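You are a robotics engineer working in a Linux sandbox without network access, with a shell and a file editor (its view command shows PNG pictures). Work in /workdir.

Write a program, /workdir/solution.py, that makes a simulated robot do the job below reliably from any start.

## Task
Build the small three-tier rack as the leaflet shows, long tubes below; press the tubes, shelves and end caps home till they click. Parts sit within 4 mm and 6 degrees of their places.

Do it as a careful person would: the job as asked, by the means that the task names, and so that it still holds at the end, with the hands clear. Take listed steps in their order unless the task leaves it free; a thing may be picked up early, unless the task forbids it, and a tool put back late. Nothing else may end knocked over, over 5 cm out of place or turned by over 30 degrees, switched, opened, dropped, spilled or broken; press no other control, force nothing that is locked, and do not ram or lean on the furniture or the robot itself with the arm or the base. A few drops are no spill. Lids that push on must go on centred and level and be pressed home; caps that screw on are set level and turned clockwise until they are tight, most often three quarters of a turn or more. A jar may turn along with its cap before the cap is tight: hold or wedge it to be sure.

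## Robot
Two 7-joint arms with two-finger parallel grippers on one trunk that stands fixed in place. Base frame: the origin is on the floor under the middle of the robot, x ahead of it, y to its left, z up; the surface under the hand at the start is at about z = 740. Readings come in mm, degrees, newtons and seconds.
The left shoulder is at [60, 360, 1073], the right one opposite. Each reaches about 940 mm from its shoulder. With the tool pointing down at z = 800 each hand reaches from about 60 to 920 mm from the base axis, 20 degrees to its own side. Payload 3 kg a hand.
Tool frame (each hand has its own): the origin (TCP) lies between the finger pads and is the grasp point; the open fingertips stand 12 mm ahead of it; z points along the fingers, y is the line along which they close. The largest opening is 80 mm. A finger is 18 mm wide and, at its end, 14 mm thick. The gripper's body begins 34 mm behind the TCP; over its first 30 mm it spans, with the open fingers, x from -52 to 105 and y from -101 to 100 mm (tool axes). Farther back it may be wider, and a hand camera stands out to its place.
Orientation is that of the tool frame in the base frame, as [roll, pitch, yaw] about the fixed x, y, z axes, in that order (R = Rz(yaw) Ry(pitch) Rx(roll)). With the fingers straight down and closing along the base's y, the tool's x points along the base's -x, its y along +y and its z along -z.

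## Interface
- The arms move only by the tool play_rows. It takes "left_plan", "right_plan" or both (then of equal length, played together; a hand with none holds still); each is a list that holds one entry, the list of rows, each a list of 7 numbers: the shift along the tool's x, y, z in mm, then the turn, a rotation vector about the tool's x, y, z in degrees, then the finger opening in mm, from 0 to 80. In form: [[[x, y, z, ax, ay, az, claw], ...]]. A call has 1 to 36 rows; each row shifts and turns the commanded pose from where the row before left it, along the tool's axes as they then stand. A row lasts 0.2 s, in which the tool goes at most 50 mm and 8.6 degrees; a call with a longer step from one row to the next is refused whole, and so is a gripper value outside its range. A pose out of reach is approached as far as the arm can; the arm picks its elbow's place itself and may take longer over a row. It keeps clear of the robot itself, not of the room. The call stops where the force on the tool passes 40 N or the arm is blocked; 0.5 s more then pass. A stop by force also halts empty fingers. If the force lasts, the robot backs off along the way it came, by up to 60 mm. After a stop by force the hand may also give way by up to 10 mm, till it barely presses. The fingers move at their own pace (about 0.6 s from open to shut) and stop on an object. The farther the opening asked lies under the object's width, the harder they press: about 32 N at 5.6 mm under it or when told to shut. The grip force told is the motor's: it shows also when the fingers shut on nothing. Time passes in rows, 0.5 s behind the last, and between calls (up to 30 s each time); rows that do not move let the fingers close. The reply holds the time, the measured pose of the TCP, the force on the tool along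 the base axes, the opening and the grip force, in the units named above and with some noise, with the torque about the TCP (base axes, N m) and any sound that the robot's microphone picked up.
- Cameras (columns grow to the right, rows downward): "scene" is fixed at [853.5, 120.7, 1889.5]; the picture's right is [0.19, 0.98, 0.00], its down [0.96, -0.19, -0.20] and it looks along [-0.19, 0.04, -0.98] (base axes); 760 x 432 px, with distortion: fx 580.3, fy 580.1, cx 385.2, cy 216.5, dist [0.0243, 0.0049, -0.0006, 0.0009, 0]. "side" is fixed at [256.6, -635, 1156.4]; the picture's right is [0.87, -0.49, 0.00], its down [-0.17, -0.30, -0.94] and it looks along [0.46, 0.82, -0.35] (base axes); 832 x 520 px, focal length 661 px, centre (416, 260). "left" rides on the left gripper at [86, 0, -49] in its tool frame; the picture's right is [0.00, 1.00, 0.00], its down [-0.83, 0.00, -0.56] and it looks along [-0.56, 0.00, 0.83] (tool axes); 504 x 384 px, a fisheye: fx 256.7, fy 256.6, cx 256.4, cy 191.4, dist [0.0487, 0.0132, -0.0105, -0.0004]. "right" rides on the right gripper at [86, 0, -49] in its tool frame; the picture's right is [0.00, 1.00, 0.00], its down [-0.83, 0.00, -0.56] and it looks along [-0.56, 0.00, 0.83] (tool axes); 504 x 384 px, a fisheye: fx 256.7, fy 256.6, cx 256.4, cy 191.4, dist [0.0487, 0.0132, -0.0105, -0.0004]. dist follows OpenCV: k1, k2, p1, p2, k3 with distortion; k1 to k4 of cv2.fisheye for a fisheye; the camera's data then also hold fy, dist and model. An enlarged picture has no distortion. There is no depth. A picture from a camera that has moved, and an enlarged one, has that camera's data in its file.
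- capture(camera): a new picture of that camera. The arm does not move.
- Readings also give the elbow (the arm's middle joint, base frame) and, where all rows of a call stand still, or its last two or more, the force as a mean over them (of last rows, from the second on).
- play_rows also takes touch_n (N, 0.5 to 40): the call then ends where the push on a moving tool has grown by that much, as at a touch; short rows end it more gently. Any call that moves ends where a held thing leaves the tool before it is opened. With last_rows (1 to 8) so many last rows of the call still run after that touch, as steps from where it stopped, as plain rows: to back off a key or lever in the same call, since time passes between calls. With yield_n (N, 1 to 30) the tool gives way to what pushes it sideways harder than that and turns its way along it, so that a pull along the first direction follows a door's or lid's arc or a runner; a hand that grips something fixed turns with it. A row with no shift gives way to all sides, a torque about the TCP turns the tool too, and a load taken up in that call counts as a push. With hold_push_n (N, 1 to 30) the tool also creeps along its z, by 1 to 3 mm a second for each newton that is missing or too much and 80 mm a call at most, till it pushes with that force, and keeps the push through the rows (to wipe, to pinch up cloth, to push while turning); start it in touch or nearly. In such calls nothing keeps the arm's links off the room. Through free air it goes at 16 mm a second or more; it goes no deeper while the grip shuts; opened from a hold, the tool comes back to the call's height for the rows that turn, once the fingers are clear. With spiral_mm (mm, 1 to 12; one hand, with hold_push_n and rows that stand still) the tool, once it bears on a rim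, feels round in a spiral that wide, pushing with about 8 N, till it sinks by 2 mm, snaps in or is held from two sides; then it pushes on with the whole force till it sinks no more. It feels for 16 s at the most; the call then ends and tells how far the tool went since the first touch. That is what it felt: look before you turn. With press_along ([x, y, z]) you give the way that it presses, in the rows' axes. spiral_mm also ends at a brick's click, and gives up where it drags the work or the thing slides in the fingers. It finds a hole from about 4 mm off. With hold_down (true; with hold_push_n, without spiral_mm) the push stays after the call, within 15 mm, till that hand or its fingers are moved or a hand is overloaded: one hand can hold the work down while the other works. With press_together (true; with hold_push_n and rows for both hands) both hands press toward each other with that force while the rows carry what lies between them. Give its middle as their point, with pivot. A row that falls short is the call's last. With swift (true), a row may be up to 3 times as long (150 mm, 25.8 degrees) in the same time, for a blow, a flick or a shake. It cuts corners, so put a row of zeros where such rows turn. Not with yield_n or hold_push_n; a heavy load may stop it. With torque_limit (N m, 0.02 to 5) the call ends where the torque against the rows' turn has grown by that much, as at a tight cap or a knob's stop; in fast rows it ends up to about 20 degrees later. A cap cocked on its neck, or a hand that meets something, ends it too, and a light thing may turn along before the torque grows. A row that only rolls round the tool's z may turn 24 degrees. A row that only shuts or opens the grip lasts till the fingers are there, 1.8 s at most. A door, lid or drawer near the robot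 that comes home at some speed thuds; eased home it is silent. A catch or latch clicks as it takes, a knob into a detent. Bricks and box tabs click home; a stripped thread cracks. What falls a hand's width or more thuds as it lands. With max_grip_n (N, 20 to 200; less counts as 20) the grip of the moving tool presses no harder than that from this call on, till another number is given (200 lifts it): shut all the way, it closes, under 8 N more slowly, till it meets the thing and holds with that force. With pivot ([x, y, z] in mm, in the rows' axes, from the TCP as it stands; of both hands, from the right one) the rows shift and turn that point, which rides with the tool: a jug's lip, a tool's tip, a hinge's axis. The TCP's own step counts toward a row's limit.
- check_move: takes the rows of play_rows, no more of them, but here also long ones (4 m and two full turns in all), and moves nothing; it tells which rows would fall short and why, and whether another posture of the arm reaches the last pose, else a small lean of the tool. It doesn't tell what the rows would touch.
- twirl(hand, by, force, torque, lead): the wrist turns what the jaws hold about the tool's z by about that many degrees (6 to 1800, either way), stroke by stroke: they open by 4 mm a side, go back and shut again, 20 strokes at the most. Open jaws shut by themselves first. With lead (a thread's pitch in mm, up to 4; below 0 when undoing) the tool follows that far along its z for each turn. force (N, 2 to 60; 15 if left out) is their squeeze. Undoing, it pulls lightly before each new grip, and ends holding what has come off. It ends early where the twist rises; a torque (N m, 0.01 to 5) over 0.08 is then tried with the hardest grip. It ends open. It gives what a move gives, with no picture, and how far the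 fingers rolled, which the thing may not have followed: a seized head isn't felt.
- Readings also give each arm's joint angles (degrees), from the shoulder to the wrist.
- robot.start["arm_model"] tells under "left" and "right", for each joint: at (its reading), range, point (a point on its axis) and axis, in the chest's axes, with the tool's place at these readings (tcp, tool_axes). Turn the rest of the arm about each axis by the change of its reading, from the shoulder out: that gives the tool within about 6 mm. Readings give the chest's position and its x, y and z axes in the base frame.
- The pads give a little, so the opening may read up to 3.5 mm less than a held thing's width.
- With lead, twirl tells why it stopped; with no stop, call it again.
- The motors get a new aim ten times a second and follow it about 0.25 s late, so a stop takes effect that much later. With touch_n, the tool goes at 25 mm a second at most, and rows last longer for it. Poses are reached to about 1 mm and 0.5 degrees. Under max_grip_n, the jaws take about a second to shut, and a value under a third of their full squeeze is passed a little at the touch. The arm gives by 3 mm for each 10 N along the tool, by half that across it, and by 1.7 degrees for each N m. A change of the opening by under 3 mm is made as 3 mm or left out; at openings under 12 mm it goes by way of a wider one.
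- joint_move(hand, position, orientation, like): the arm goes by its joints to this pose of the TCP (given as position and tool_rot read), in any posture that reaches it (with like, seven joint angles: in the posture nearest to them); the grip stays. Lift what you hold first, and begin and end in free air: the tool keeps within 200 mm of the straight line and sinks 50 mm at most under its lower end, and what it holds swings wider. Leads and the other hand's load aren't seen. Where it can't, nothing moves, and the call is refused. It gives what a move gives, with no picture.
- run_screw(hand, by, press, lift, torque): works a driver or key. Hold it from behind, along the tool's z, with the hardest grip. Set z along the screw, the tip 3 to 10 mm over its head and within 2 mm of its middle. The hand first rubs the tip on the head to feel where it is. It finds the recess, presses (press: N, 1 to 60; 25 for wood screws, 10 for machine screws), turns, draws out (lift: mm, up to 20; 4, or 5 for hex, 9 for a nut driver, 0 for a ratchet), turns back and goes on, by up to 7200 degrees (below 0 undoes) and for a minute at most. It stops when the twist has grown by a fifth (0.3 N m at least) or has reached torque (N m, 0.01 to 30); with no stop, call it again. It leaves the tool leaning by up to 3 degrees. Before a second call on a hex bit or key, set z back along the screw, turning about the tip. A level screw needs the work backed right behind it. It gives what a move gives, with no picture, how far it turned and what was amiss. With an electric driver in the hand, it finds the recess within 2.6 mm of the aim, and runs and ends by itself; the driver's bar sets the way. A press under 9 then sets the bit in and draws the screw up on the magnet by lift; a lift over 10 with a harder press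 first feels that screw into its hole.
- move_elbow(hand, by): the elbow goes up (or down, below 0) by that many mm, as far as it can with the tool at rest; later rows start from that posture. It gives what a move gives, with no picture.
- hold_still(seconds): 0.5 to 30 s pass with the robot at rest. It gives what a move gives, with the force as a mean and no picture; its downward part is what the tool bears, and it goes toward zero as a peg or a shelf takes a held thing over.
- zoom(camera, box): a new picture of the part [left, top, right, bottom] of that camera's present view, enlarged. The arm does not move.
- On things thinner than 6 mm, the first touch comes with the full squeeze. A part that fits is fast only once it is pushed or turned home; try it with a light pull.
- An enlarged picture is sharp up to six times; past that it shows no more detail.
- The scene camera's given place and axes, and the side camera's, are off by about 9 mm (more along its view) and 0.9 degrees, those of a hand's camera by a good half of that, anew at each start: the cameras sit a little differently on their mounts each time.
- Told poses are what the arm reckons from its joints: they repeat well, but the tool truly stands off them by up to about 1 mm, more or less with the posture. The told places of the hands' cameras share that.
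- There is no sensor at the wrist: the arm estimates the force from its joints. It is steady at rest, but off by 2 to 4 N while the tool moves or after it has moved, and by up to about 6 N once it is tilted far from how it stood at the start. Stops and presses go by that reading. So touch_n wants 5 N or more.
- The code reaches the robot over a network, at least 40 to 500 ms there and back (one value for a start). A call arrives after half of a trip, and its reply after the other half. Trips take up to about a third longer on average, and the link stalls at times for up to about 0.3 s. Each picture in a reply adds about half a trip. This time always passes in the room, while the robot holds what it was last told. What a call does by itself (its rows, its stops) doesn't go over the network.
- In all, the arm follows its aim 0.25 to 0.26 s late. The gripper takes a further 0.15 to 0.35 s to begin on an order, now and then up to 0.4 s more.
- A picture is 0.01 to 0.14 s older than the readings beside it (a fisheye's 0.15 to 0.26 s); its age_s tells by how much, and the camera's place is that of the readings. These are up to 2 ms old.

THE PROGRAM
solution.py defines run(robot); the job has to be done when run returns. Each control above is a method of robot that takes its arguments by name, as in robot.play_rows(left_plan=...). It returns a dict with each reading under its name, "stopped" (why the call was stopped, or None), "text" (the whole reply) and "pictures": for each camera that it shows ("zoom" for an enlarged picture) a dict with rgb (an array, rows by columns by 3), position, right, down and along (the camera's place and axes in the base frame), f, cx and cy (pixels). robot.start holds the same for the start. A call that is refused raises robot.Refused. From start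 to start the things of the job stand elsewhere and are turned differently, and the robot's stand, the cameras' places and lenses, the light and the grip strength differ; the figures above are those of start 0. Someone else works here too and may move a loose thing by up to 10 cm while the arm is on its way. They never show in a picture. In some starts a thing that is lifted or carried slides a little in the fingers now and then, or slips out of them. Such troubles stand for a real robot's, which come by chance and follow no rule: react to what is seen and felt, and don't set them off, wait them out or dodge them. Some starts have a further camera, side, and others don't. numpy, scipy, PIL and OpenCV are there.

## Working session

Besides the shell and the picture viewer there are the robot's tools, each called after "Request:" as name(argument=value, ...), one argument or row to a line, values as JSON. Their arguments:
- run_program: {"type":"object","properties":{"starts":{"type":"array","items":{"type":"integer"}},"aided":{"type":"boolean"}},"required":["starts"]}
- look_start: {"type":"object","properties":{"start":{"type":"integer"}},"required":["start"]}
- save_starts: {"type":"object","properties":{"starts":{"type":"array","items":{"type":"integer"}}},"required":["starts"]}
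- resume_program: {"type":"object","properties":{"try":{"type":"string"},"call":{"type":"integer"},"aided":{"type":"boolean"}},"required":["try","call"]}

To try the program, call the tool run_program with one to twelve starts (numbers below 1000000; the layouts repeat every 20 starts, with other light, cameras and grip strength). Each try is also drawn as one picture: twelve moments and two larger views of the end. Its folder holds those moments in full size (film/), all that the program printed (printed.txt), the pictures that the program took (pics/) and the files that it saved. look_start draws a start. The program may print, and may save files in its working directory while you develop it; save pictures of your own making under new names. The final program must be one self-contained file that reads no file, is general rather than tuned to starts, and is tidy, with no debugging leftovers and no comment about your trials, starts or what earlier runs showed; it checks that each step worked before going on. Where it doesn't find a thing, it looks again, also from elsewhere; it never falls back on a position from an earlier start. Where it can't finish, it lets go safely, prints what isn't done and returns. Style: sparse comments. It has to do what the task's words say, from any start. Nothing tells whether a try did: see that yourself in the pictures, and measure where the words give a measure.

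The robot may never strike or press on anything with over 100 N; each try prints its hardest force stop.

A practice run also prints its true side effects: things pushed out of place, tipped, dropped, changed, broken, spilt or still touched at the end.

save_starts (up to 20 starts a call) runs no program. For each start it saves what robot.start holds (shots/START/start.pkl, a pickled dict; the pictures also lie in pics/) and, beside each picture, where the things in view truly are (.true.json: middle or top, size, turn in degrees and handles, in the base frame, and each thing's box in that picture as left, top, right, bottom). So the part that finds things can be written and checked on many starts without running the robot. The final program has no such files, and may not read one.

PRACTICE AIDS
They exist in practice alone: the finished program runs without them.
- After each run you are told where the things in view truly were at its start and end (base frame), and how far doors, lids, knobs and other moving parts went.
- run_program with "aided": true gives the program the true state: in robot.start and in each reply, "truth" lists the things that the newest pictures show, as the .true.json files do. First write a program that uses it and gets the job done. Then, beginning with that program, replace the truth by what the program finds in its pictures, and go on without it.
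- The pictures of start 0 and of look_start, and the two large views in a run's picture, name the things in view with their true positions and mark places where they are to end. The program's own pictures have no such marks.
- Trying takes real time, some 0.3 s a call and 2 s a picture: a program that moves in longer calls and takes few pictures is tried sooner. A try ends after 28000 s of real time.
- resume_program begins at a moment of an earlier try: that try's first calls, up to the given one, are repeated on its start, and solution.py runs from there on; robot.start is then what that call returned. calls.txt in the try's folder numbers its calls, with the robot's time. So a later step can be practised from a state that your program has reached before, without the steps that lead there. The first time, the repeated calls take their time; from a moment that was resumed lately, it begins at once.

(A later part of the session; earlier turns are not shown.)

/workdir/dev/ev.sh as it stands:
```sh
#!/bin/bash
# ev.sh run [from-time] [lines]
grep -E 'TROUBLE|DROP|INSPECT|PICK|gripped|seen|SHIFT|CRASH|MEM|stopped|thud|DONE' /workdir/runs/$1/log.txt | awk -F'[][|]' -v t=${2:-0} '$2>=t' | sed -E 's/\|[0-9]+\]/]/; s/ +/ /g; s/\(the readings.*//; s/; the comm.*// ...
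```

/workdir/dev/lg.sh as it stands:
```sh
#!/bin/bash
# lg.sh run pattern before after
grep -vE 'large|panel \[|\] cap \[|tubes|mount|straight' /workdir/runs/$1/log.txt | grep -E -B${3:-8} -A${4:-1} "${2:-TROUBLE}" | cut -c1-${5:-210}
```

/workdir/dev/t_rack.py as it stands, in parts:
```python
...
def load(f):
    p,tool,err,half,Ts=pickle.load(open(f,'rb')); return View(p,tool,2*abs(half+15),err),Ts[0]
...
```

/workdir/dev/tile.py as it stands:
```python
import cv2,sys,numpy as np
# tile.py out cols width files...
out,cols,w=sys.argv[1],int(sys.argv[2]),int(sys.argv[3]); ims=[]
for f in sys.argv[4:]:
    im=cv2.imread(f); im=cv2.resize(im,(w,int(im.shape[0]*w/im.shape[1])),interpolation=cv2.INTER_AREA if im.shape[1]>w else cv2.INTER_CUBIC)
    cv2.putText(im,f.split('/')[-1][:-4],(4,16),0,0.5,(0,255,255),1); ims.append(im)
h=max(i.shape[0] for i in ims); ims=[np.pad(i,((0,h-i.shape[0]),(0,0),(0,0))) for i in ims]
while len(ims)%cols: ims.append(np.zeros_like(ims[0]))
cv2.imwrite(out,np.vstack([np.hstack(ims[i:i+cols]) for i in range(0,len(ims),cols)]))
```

```bash
cd /workdir && dev/lg.sh 033_start102 "isn't on its" 16 1 220; ls runs/033_start102 | grep -E 'down|map' | grep -v pkl
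```

```text
o001_map.png
o010_map.png
o034_down.jpg
o045_map.png
o049_map.png
o051_map.png
o055_down.jpg
o059_map.png
o063_map.png
o065_map.png
o072_map.png
o078_map.png
o082_map.png
```

```bash
cd /workdir && awk -F'[][|]' '$2>=680 && $2<=705' runs/033_start102/log.txt | cut -c1-220; awk -F'[][|]' '$2>=420 && $2<=430' runs/033_start102/log.txt | cut -c1-220;  python3 dev/tile.py v/t.png 2 700 runs/033_start102/o05[2-5]*.jpg
```

```text
[682|1028] gripped 2.2 1.0
[688|1035]    straight left [ 30.6  11.9  16.7 119.   -4.4  49.3  34.8] 0.8 [ 0.21 -0.37  0.   -0.   -0.   -0.  ]
[690|1039] held side panel 0.7 [ 0.56 -0.03 -1.15  0.99 -0.29 -0.07]
[690|1039]    pic o053_held
[690|1039]    true T[ 0.3 -0.2  0.9] tilt 1/1.0 dyaw -0
[690|1040]    pic o054_rack
[690|1040] rack 0.59 [485.9   40.62 740.08] 75.02 [1.42 1.39 0.08]
[690|1040] align [ -2.08   1.93 120.86  -0.19   0.99  -0.62]
[699|1047] short 0.36 [-0.4 -0.5 -1.8] [-0.06  0.1   0.08]
[703|1051]    pic o055_down
[703|1051] down 0.44 -2.06 T[-1.9  0.1  2.1] tilt 0/0.0 dyaw -1
[703|1051] TROUBLE the side panel isn't on its tubes
[420|575] DROP side panel [ 510.6 -164.7 1011.3]
[429|575] TROUBLE the side panel left the fingers
```

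View /workdir/v/t.png

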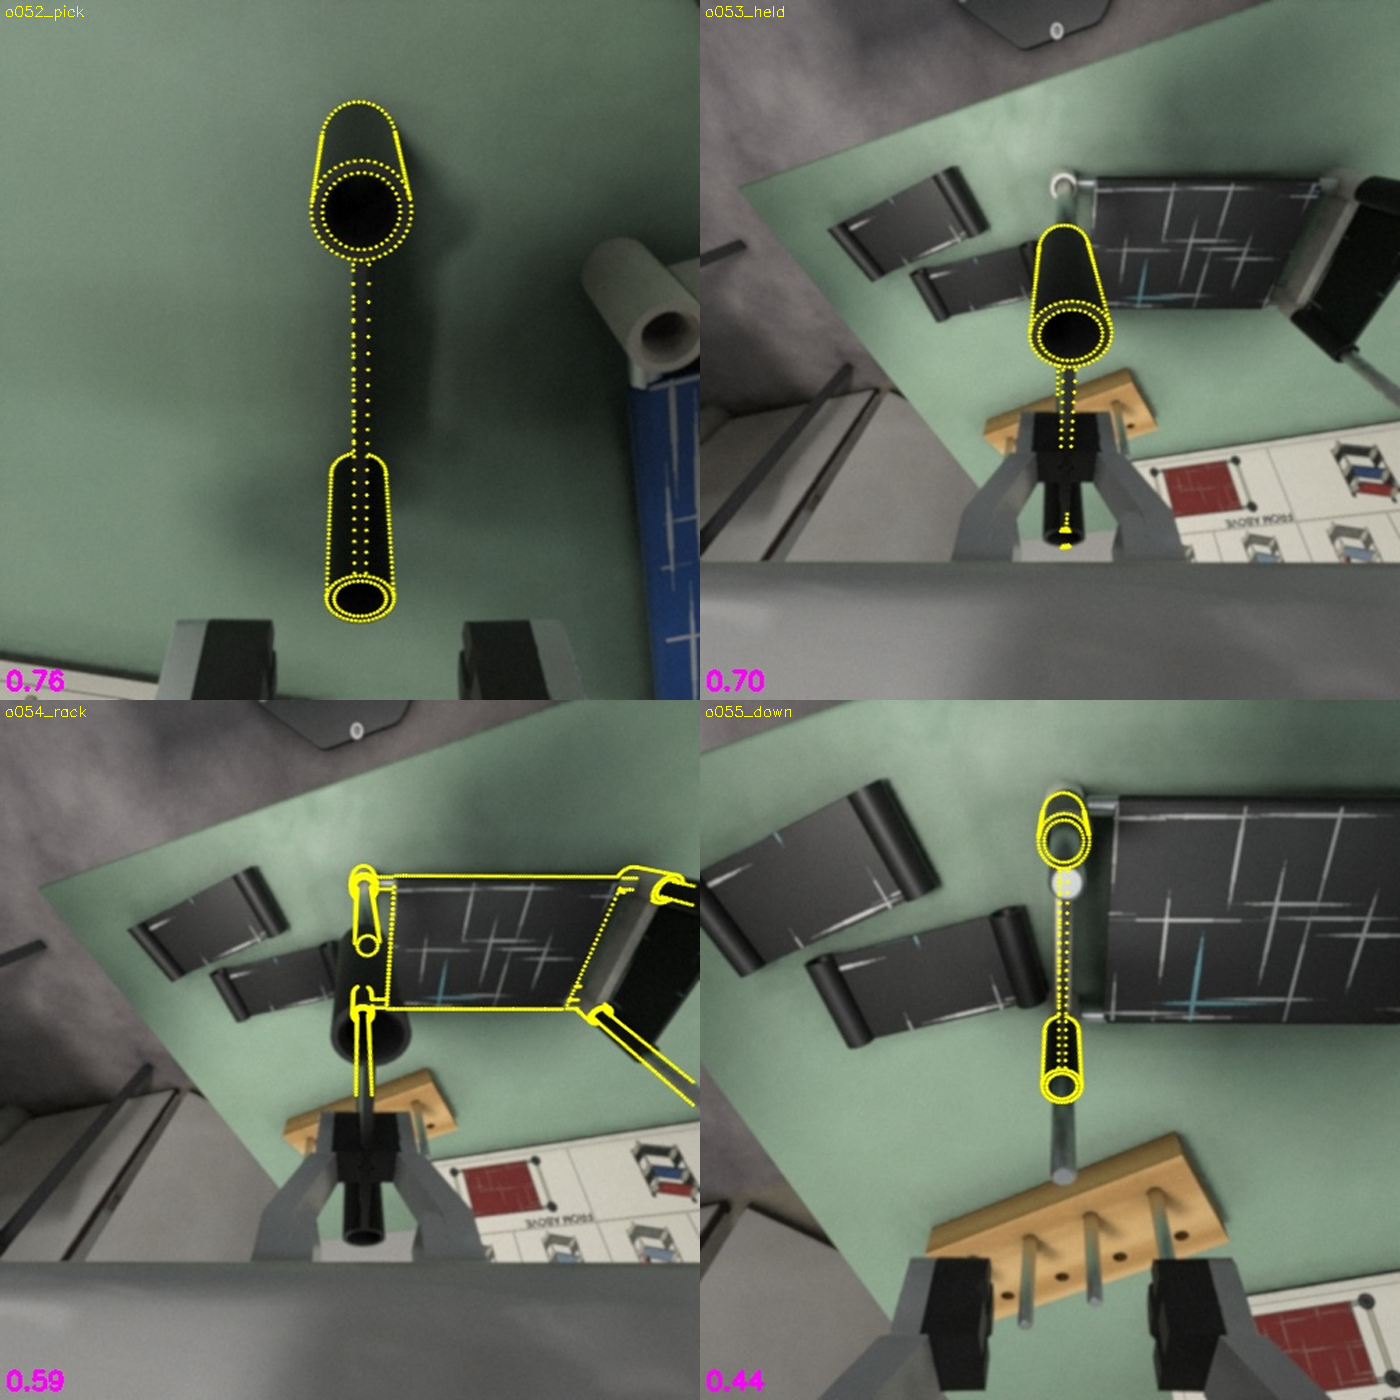

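```bash
cd /workdir && dev/ev.sh 033_start106 0 22; echo; dev/ev.sh 033_start104 0 36;  echo; dev/ev.sh 033_start107 200 40 | grep -A30 DROP | head -24
```

```text
[114] PICK side panel left [477.36 -77.6 ] 2.83 -88.15 0.0 ASIDE
[155] seen side panel 0.85 [477.21 -76.35 740. ] 1.16 [-0.15 1.25 0. ] T[0.8 0.3 0. ] tilt 0/0.0 dyaw -0
[161] gripped 2.3 0.4
[164] DROP side panel [500. 37.9 911.8]
[175] TROUBLE the side panel left the fingers
[246] INSPECT side panel left 2.26 0.26 [545.57 51.69] 90 47.57 T[ 18.4 -11.7 17. ] tilt 0/90.0 dyaw -72
[257] INSPECT side panel left 2.26 0.39 [636.13 89.65] 0 92.48 T[ 42.9 -46.7 0. ] tilt 0/0.0 dyaw 78
[268] INSPECT side panel left 2.26 0.78 [563.34 39.94] 0 156.58 T[0.7 0.1 0. ] tilt 0/0.0 dyaw -1
[359] INSPECT side panel left 2.26 0.14 [519.76 37.31] 0 28.18 T[19.2 24.7 11. ] tilt 83/0.0 dyaw -52
[370] INSPECT side panel left 2.26 0.08 [619.53 11.91] 0 68.33 T[-55.5 28.1 0. ] tilt 0/0.0 dyaw 88
[465] INSPECT side panel left 2.26 0.77 [563.39 39.93] 0 156.58 T[0.6 0.1 0. ] tilt 0/0.0 dyaw -1
[465] PICK side panel left [563.39 39.93] 2.64 -113.42 0.0 ASIDE
[502] seen side panel 0.59 [563.35 40.03 740. ] 156.59 [-0.04 0.09 0. ] T[ 0.7 -0. 0. ] tilt 0/0.0 dyaw -1
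[505] .. left [563. 40.1 810.8] [ -0.07 -0.35 -24.8 0.1 -0. -0.01] [-0.7 0.1 2.2] 30.0 stopped in row 3 (left hand): the force on the tool changed by as much as was asked; the c {'stopped in
[505] TROUBLE the fingers met something over the side panel
[575] INSPECT side panel left 2.26 0.35 [532.86 50. ] 90 66.27 T[-4.9 3. 25. ] tilt 90/90.0 dyaw 90
[586] INSPECT side panel left 2.26 0.45 [635.23 90.18] 0 93.17 T[ 43.8 -47.2 0. ] tilt 0/0.0 dyaw 77
[597] INSPECT side panel left 2.26 0.74 [562.32 40.22] 0 156.67 T[ 0.7 -0.2 0. ] tilt 0/0.0 dyaw -1
[597] PICK side panel left [635.23 90.18] 2.09 3.17 0.0 ASIDE
[625] seen side panel 0.07 [640.76 96.32 740. ] 94.3 [5.53 6.14 0. ] T[ 38.2 -53.3 0. ] tilt 0/0.0 dyaw 76
[625] TROUBLE the side panel isn't where it was
[695] INSPECT side panel left 2.26 0.31 [530.7 45.9] 90 61.21 T[-2.7 7.1 25. ] tilt 90/90.0 dyaw -85

[104] PICK side panel left [525.88 -39.6 ] 2.37 18.1 0.0 ASIDE
[144] seen side panel 0.9 [527.69 -37.38 740. ] 108.06 [1.81 2.22 0. ] T[-0.7 -0.6 0. ] tilt 0/0.0 dyaw -0
[148] gripped 2.7 0.1
[151] DROP side panel [539.8 119.1 927.1]
[160] TROUBLE the side panel left the fingers
[221] INSPECT side panel left 2.26 0.29 [489.6 247.4] 90 82.52 T[-2.6 1.6 16. ] tilt 89/90.0 dyaw 88
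[230] INSPECT side panel left 2.25 0.09 [432.55 264.87] 0 176.47 T[ 54.4 -15.9 -1. ] tilt 89/0.0 dyaw -5
[238] INSPECT end cap left 2.26 0.14 [477.71 232.56] 90 -10.62 -
[263] INSPECT end cap left 2.26 0.33 [667.47 539.32] 134 125.96 -
[277] INSPECT end cap left 2.26 0.4 [726.68 488.09] 90 40.97 -
[404] INSPECT side panel left 2.26 0.15 [549.32 178.15] 0 -2.51 T[-62.3 70.9 -1. ] tilt 89/0.0 dyaw -6
[421] INSPECT end cap left 2.26 0.29 [569.72 517.68] 90 -136.18 -
[421] PICK side panel left [506.86 90.51] 2.33 40.63 0.0 ASIDE
[456] seen side panel 0.91 [508.56 92.56 740. ] 130.63 [1.71 2.05 0. ] T[-0.6 -0.6 0. ] tilt 0/0.0 dyaw 0
[460] gripped 2.7 -0.2
[464] DROP side panel [543. 319.5 912.3]
[472] TROUBLE the side panel left the fingers
[531] INSPECT side panel left 2.26 0.32 [490.24 245.56] 90 80.93 T[-3.2 3.4 16. ] tilt 89/90.0 dyaw -90
[539] INSPECT end cap left 2.25 0.81 [445.25 364.12] 0 0.0 T[-5.2 78.9 0. ] tilt 0/0.0 dyaw 69
[552] INSPECT end cap left 2.26 0.34 [571.24 403.3 ] 90 -167.89 -
[566] INSPECT end cap left 2.26 0.29 [570.89 441.65] 134 70.39 -
[579] INSPECT end cap left 2.26 0.3 [471.71 427.08] 90 -0.77 T[-31.7 15.9 -2. ] tilt 0/90.0 dyaw 70
[602] INSPECT end cap left 2.26 0.35 [668.55 538.18] 90 -42.04 -
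[615] INSPECT end cap left 7.81 0.28 [797.88 673.39] 134 -167.54 -
[680] INSPECT side panel left 2.25 0.13 [426.74 196.6 ] 0 150.7 T[60.3 52.4 -1. ] tilt 89/0.0 dyaw 20
[690] INSPECT end cap left 2.26 0.3 [473.09 398.39] 90 -129.85 T[-33.1 44.6 -2. ] tilt 0/90.0 dyaw 19
[713] INSPECT end cap left 2.26 0.36 [723.9 488.2] 134 -110.59 -
[790] INSPECT end cap left 2.26 0.31 [571.99 514.25] 90 0.32 -
[790] PICK black shelf left [638.76 318.82] 0.27 -49.73 0.0 ASIDE
[825] seen black shelf 0.84 [639.64 320.24 740.06] 40.17 [0.88 1.42 0. ] T[ 0.4 -0.2 -0.1] tilt 0/0.0 dyaw -0
[830] gripped 7.6 -0.16
[839] .. left [490.1 178.6 763.8] [-0.25 -0.15 -1.49 -0.15 0. -0.08] [3.4 1. 1.5] 7.6 stopped in row 9 (left hand): the force on the tool changed by as much as was asked; the c {'stopped in 
[842] PICK end cap left [596.33 85.9 ] 0.5 -20.0 0.0 ASIDE
[845] seen end cap 0.8 [598.38 87.05 740. ] 0.0 [2.05 1.16 0. ] -
[849] gripped 22.8 0.8
[853] DROP end cap [669.8 362.3 867.2]

[358] DROP long tube [ 621.8 -83.7 1025.6]
[367] TROUBLE the long tube left the fingers
[433] INSPECT long tube right 2.26 0.12 [ 647.44 -148.07] 0 78.0 T[ -3.4 -49.9 -0.5] tilt 0/0.0 dyaw 0
[442] INSPECT long tube right 2.26 0.11 [ 657.09 -101.77] 0 78.0 T[-13.1 -96.2 -0.5] tilt 0/0.0 dyaw 0
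[582] INSPECT long tube left 2.3 0.39 [780.57 278.57] 90 91.53 -
[582] PICK long tube right [ 643.27 -199.2 ] 2.24 37.84 0.0 
[592] seen long tube 0.6 [ 644.78 -196.29 745.03] 77.84 [1.51 2.91 0. ] T[-0.8 -1.7 -0.5] tilt 0/0.0 dyaw 0
[597] gripped 9.4 -0.63
[612] .. right [510.2 154. 867.6] [ -1.4 -0.62 -11.69 -0.1 -0. 0. ] [-2. -1.2 2.1] 9.2 stopped in row 9 (right hand): the force on the tool changed by as much as was asked; the {'heard': 'sn
[612] DONE long tube 16
[615] PICK long tube right [ 633.15 -246.12] 0.0 7.84 0.0 
[621] seen long tube 0.68 [ 634.52 -242.68 745.03] 77.84 [1.37 3.44 0. ] T[-1.5 -1.3 -0.5] tilt 0/0.0 dyaw 0
[626] gripped 9.4 -0.43
[639] .. right [432.2 -69.4 867.2] [ -0.8 -0.56 -10.7 -0. -0.2 0. ] [-0.8 -0.9 2.3] 9.4 stopped in row 8 (right hand): the force on the tool changed by as much as was asked; the {'heard': 's
[639] DONE long tube 15
[641] TROUBLE no long tube that can be placed
[705] INSPECT long tube right 2.26 0.13 [ 646.4 -146.44] 0 78.15 -
[714] INSPECT long tube right 2.26 0.12 [ 638.91 -193.95] 0 78.15 -
```

```bash
cd /workdir && dev/ev.sh 033_start103 0 400 | grep -vE 'tube|DONE|snap|hear' | grep -A40 -m1 DROP | cut -c1-150 | head -20; echo ...;  dev/ev.sh 033_start103 1500 30 | cut -c1-150; echo; dev/ev.sh 033_start100 0 400 | grep -E 'DROP|TROUBLE|INSPECT|rack|40 N' | cut -c1-150 | head -40
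```

```text
[154] DROP side panel [647.1 49.6 905.1]
[163] TROUBLE the side panel left the fingers
[230] INSPECT side panel left 2.26 0.78 [651.31 69.22] 0 75.15 T[ 0.7 -0.2 0. ] tilt 0/0.0 dyaw -0
[230] PICK side panel left [ 546.17 -167.29] 3.18 -5.83 0.0 ASIDE
[263] seen side panel 0.94 [ 546.22 -166.72 740. ] 84.58 [0.05 0.57 0. ] T[ 0.8 -0.3 0. ] tilt 0/0.0 dyaw 0
[268] gripped 2.4 0.4
[280] .. left [544. 325.7 786.3] [ 0.06 -0.37 -1.37 -0.32 -0.09 -0.05] [1.2 0.4 0.3] 2.4 stopped in row 9 (left hand): the force on the tool changed b
[282] PICK side panel left [503.45 -56.43] 3.51 37.51 0.0 ASIDE
[288] seen side panel 0.89 [503.5 -54.63 740. ] 127.58 [0.04 1.8 0. ] T[ 0.5 -0.4 0. ] tilt 0/0.0 dyaw 0
[293] gripped 2.4 0.3
[296] DROP side panel [530.5 14.1 912.2]
[306] TROUBLE the side panel left the fingers
[376] INSPECT side panel left 2.26 0.75 [528.54 15.57] 90 131.58 T[0.5 0.4 0. ] tilt 90/90.0 dyaw 0
[376] PICK side panel left [651.31 69.22] 5.39 -44.85 0.0 SLEEVE ASIDE
[410] seen side panel 0.77 [651.65 68.87 740. ] 75.17 [ 0.34 -0.35 0. ] T[0.3 0.1 0. ] tilt 0/0.0 dyaw -0
[416] gripped 17.0 -0.3
[428] PICK end cap right [534.5 98.19] 4.24 100.0 0.0 ASIDE
[440] seen end cap 0.74 [535.95 99.94 740. ] -0.0 [1.45 1.75 0. ] -
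[445] gripped 23.0 -0.5
[448] DROP end cap [586.4 0.1 866.3]
...
[1557] INSPECT side panel left 2.31 0.6 [526.97 15.91] 90 130.1 T[0. 0.1 0. ] tilt 90/90.0 dyaw 90
[1566] INSPECT end cap left 4.42 0.22 [693.17 -63.18] 90 -128.12 -
[1581] INSPECT end cap left 4.57 0.14 [636.44 -24.61] 90 -67.93 -
[1596] INSPECT end cap left 4.87 0.2 [559.02 -42.39] 90 96.19 -
[1615] INSPECT end cap left 2.26 0.43 [590.42 424.05] 90 -112.15 -
[1615] PICK side panel left [526.97 15.91] 12.07 -49.9 0.0 ASIDE
[1627] seen side panel 0.69 [543.43 -3.81 749. ] 130.11 [-0.28 0.16 0. ] T[ 0.3 -0.1 0. ] tilt 90/90.0 dyaw 90
[1631] .. left [556.3 63. 762.8] [-0.19 0.89 -0.8 0. -0.3 0.01] [ 1.1 -1. 0. ] 34.3 stopped in row 7 (left hand): the force on the tool changed by as 
[1633] .. left [558.3 62.1 770.4] [-2.02 0.95 -7.59 -0.2 -0.3 -0. ] [0.6 1.2 1.3] 0.0 stopped in row 1 (left hand): the force on the tool passed its l
[1633] TROUBLE the left arm was stopped: stopped in row 1 (left hand): the force on the tool passed its limit at 40 N 
[1693] INSPECT end cap right 62.3 0.22 [697.14 -64.2 ] 90 56.85 -
[1711] INSPECT end cap left 4.39 0.2 [549.66 -41.33] 90 -50.47 -
[1724] INSPECT end cap left 2.44 0.51 [539.06 -27.34] 90 44.0 -
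[1724] PICK side panel left [526.68 16.07] 12.08 -49.89 0.0 ASIDE
[1734] seen side panel 0.73 [545.77 -4.2 749. ] 129.97 [ 2.34 -0.39 0. ] T[0.9 0.3 0. ] tilt 90/90.0 dyaw -81
[1740] gripped 0.0 7.8
[1742] TROUBLE the fingers missed the side panel
[1801] INSPECT side panel left 2.31 0.72 [527.74 13.26] 90 129.09 T[0.3 0.7 0. ] tilt 90/90.0 dyaw -25
[1812] INSPECT end cap left 3.46 0.29 [551.99 -42.85] 90 116.38 -
[1826] INSPECT end cap left 6.98 0.22 [558. -40.33] 134 -58.54 -
[1841] INSPECT end cap left 5.75 0.17 [625.96 -47.24] 134 40.23 -
[1858] INSPECT end cap left 2.87 0.26 [538.82 -26.33] 134 -116.34 -
[1876] INSPECT end cap left 2.26 0.35 [589.18 423.96] 90 -109.79 -
[1890] INSPECT end cap left 2.26 0.28 [549.19 438.65] 90 49.81 -
[1922] INSPECT end cap right 2.26 0.35 [490.29 -81.24] 90 -95.52 -
[1937] INSPECT end cap right 2.26 0.35 [ 505.26 -144.77] 134 -61.56 -
[2004] INSPECT end cap right 62.31 0.21 [678.92 -56.37] 134 14.44 -
[2019] INSPECT end cap right 62.3 0.2 [696.96 -65.13] 90 -119.13 -
[2050] INSPECT end cap left 14.54 0.3 [594.01 620.91] 90 58.0 -
[2078] INSPECT end cap right 2.26 0.37 [ 504.03 -173.42] 90 58.41 -

[163] TROUBLE the end cap left the fingers
[235] INSPECT end cap left 2.26 0.94 [522.89 119.82] 0 0.0 -
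[278] DROP end cap [519.1 230.4 867.2]
[292] TROUBLE the end cap left the fingers
[369] INSPECT end cap left 21.8 0.16 [881.94 754.57] 134 -93.4 -
[383] INSPECT end cap left 14.56 0.27 [538.04 722.5 ] 134 -83.87 -
[398] INSPECT end cap left 17.19 0.15 [770.33 751.7 ] 134 -35.96 -
[416] INSPECT end cap left 11.15 0.36 [483.49 656.76] 90 128.28 -
[430] INSPECT end cap left 2.26 0.29 [593.25 509.24] 134 -153.08 -
[451] INSPECT end cap left 8.37 0.24 [739.62 647.59] 90 92.54 -
[466] INSPECT end cap left 12.48 0.4 [809.62 646.78] 90 -84.45 -
[553] INSPECT end cap left 2.26 0.29 [661.6 549.14] 134 -20.24 -
[571] INSPECT end cap left 4.56 0.27 [830.01 469.42] 134 -160.23 -
[670] INSPECT end cap left 2.26 0.27 [763.93 465.82] 134 26.12 -
[1150] DROP short tube [707.9 -55.4 989.6]
[1162] TROUBLE the short tube left the fingers
[1227] INSPECT end cap left 10.64 0.22 [564.55 168.26] 90 -110.63 -
[1241] INSPECT end cap left 62.31 0.4 [667.99 96.82] 90 -151.42 -
[1254] INSPECT end cap left 63.29 0.3 [613.25 151.85] 90 166.21 -
[1276] INSPECT short tube right 2.28 0.44 [ 574.97 -153.61] 90 35.68 T[-1. 0.6 0. ] tilt 90/90.0 dyaw -90
[1287] .. left [495.5 648.9 922.5] [ 1.53 -0.77 -1.01 -0.1 0.3 -0.43] [ 0.1 -0.4 -0.7] 10.1 stopped in row 11 (left hand): the force on the tool passe
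[1287] TROUBLE the left arm was stopped: stopped in row 11 (left hand): the force on the tool passed its limit at 40 N 
[1354] INSPECT end cap left 10.69 0.23 [565.86 173.2 ] 134 51.69 -
[1369] INSPECT end cap left 62.31 0.21 [639.63 144.98] 134 -37.8 -
[1383] INSPECT end cap left 62.31 0.28 [673.75 130.79] 90 -151.94 -
[1404] INSPECT end cap left 11.18 0.32 [483.43 656.7 ] 90 128.26 -
[1423] INSPECT end cap left 2.26 0.3 [597.65 510.94] 134 -93.9 -
[1452] INSPECT end cap right 2.26 0.45 [583.69 -67.02] 90 -18.31 -
[1473] TROUBLE the fingers missed the end cap
[1536] INSPECT end cap left 62.31 0.32 [669.7 107.66] 90 -149.78 -
[1551] INSPECT end cap left 10.65 0.23 [562.85 177.73] 134 -127.79 -
[1566] INSPECT end cap left 62.49 0.26 [651.05 67.85] 134 -90.29 -
[1586] INSPECT end cap left 2.26 0.31 [603.22 506.07] 90 -140.21 -
[1601] INSPECT end cap left 11.16 0.3 [483.34 656.91] 90 128.08 -
[1628] INSPECT end cap right 2.26 0.38 [582.83 -51.49] 90 74.47 -
[1649] INSPECT end cap left 2.26 0.32 [577.85 147.52] 134 -166.48 -
[1734] INSPECT end cap left 2.26 0.3 [660.46 551.17] 90 38.92 -
[1764] INSPECT end cap right 2.26 0.31 [541.24 -48.24] 0 -0.0 -
[1875] TROUBLE no short tube that can be placed
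[1941] INSPECT end cap left 10.77 0.23 [566.92 178.48] 134 50.31 -
```

```bash
cd /workdir && dev/lg.sh 033_start107 "missed the rack" 7 0 200; dev/lg.sh 033_start100 "missed the rack" 6 0 200 | head -8; awk -F'[][|]' '$2>=1276 && $2<=1290' runs/033_start100/log.txt | cut -c1-260; python3 dev/tile.py v/t.png 2 760 runs/033_start100/pics/000_scene.png runs/033_start100/pics/000_left.png 2>/dev/null || ls runs/033_start100/pics | head -5
```

```text
[863|1393] site [490.  74.] 75.0 7.01 15 0
[863|1393] site [508.  20.] 30.0 8.19 15 0
[863|1393] PICK rack left [469.4   38.77] 0.0 -45.71 0.0  ASIDE
[868|1395]    .. right [ 387.9 -389.1 1128.2] [ 2.1  0.9  1.8 -0.1 -0.5 -0. ] [-1.2 -0.2  0.7] 30.3   
[874|1401]    pic o061_pick
[874|1401] seen rack 0.78 [469.25  39.28 740.  ] 44.34 [-0.14  0.51  0.  ] T[ -0.3   0.7 -55.5] tilt 0/0.0 dyaw -0
[880|1404] gripped 0.0 -0.1
[882|1405] TROUBLE the fingers missed the rack
--
[946|1491] site [526.  56.] 0.0 7.67 15 0
[946|1491] site [490.  74.] 75.0 7.01 15 0
[946|1491] site [508.  20.] 30.0 8.19 15 0
[946|1491] PICK rack left [469.73  39.3 ] 0.0 -45.81 0.0  ASIDE
[957|1499]    pic o066_pick
[957|1499] seen rack 0.76 [469.45  39.45 740.  ] 44.33 [-0.29  0.15  0.  ] T[ -0.4   0.5 -55.5] tilt 0/0.0 dyaw -0
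[962|1501] gripped 0.0 0.3
[965|1503] TROUBLE the fingers missed the rack
[2258|3125] site [598.  74.] 165.0 12.21 1 41.48
[2258|3143] site [616. 164.] 135.0 14.88 8 401.11
[2258|3143] PICK rack right [579.81  41.65] 0.38 -14.74 0.0  ASIDE
[2300|3159]    pic o159_pick
[2300|3159] seen rack 0.8 [580.36  40.39 740.  ] 75.24 [ 0.55 -1.27  0.  ] T[-1.4  0.6 29.5] tilt 0/0.0 dyaw -0
[2306|3161] gripped 0.0 0.5
[2309|3163] TROUBLE the fingers missed the rack
--
[1276|1939]    pic o087_inspect
[1276|1939]    pic o088_inspect
[1276|1939] INSPECT short tube right 2.28 0.44 [ 574.97 -153.61] 90 35.68 T[-1.   0.6  0. ] tilt 90/90.0 dyaw -90
[1276|1945] small end cap 0 24.07 [490. 650.] 0.0 0.4 0.42
[1276|1945] small end cap 0 24.07 [541. 686.] 0.0 0.39 0.4
[1276|1946] small end cap 0 24.07 [601. 509.] 0.0 0.33 0.45
[1287|1949]    .. left [495.5 648.9 922.5] [ 1.53 -0.77 -1.01 -0.1   0.3  -0.43] [ 0.1 -0.4 -0.7] 10.1 stopped in row 11 (left hand): the force on the tool passed its limit at 40 N (the reading {'stopped in row 11 (left hand)': 'the force on the tool passed it
[1287|1949] TROUBLE the left arm was stopped: stopped in row 11 (left hand): the force on the tool passed its limit at 40 N (the readings are from after the stop); the commanded pose is now the measured one
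```

View /workdir/runs/033_start100/film.png

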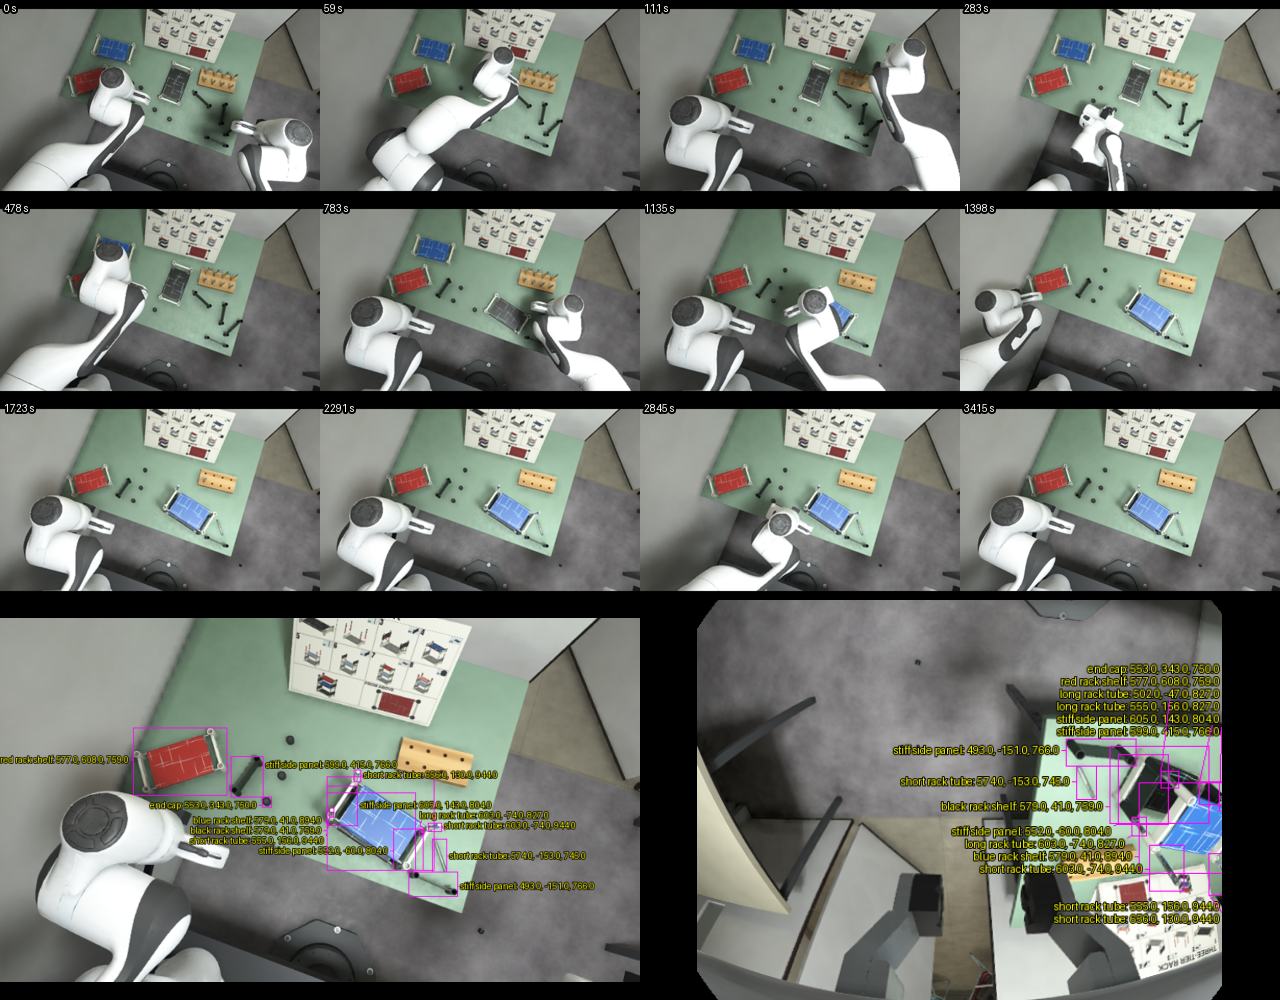

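```bash
cd /workdir && grep -nE '^ *[0-9]+.* 12(7[6-9]|8[0-9])' runs/033_start100/calls.txt | head -12 | cut -c1-300; python3 - <<'E'
import pickle,numpy as np
top,parts,T=pickle.load(open('/workdir/runs/033_start100/world.pkl','rb'))
ys=-520+3*np.nonzero(top.any(0))[0]; xs=220+3*np.nonzero(top.any(1))[0]; print(ys.min(),ys.max(),xs.min(),xs.max())
for x in (360,450,550,700,850,1000): r=top[(x-220)//3]; print(x,-520+3*np.nonzero(r)[0][[0,-1]] if r.any() else None)
E
grep -E 'INSPECT end cap left (1[0-9]|2[0-9])\.' runs/033_start100/log.txt | head -5 | cut -c1-100; ls runs/033_start100/film
```

```text
537:537 1283.2 s play_rows
538:538 1286.6 s play_rows
539:539 1288.3 s play_rows
-259 746 445 1069
360 None
450 [-253  737]
550 [-253  740]
700 [-256  746]
850 [-256  737]
1000 [-256  746]
[369|622] INSPECT end cap left 21.8 0.16 [881.94 754.57] 134 -93.4 -
[383|648] INSPECT end cap left 14.56 0.27 [538.04 722.5 ] 134 -83.87 -
[398|668] INSPECT end cap left 17.19 0.15 [770.33 751.7 ] 134 -35.96 -
[416|693] INSPECT end cap left 11.15 0.36 [483.49 656.76] 90 128.28 -
[466|782] INSPECT end cap left 12.48 0.4 [809.62 646.78] 90 -84.45 -
00_0s.png
01_59s.png
02_111s.png
03_283s.png
04_478s.png
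05_783s.png
06_1135s.png
07_1398s.png
08_1723s.png
09_2291s.png
10_2845s.png
11_3415s.png
```

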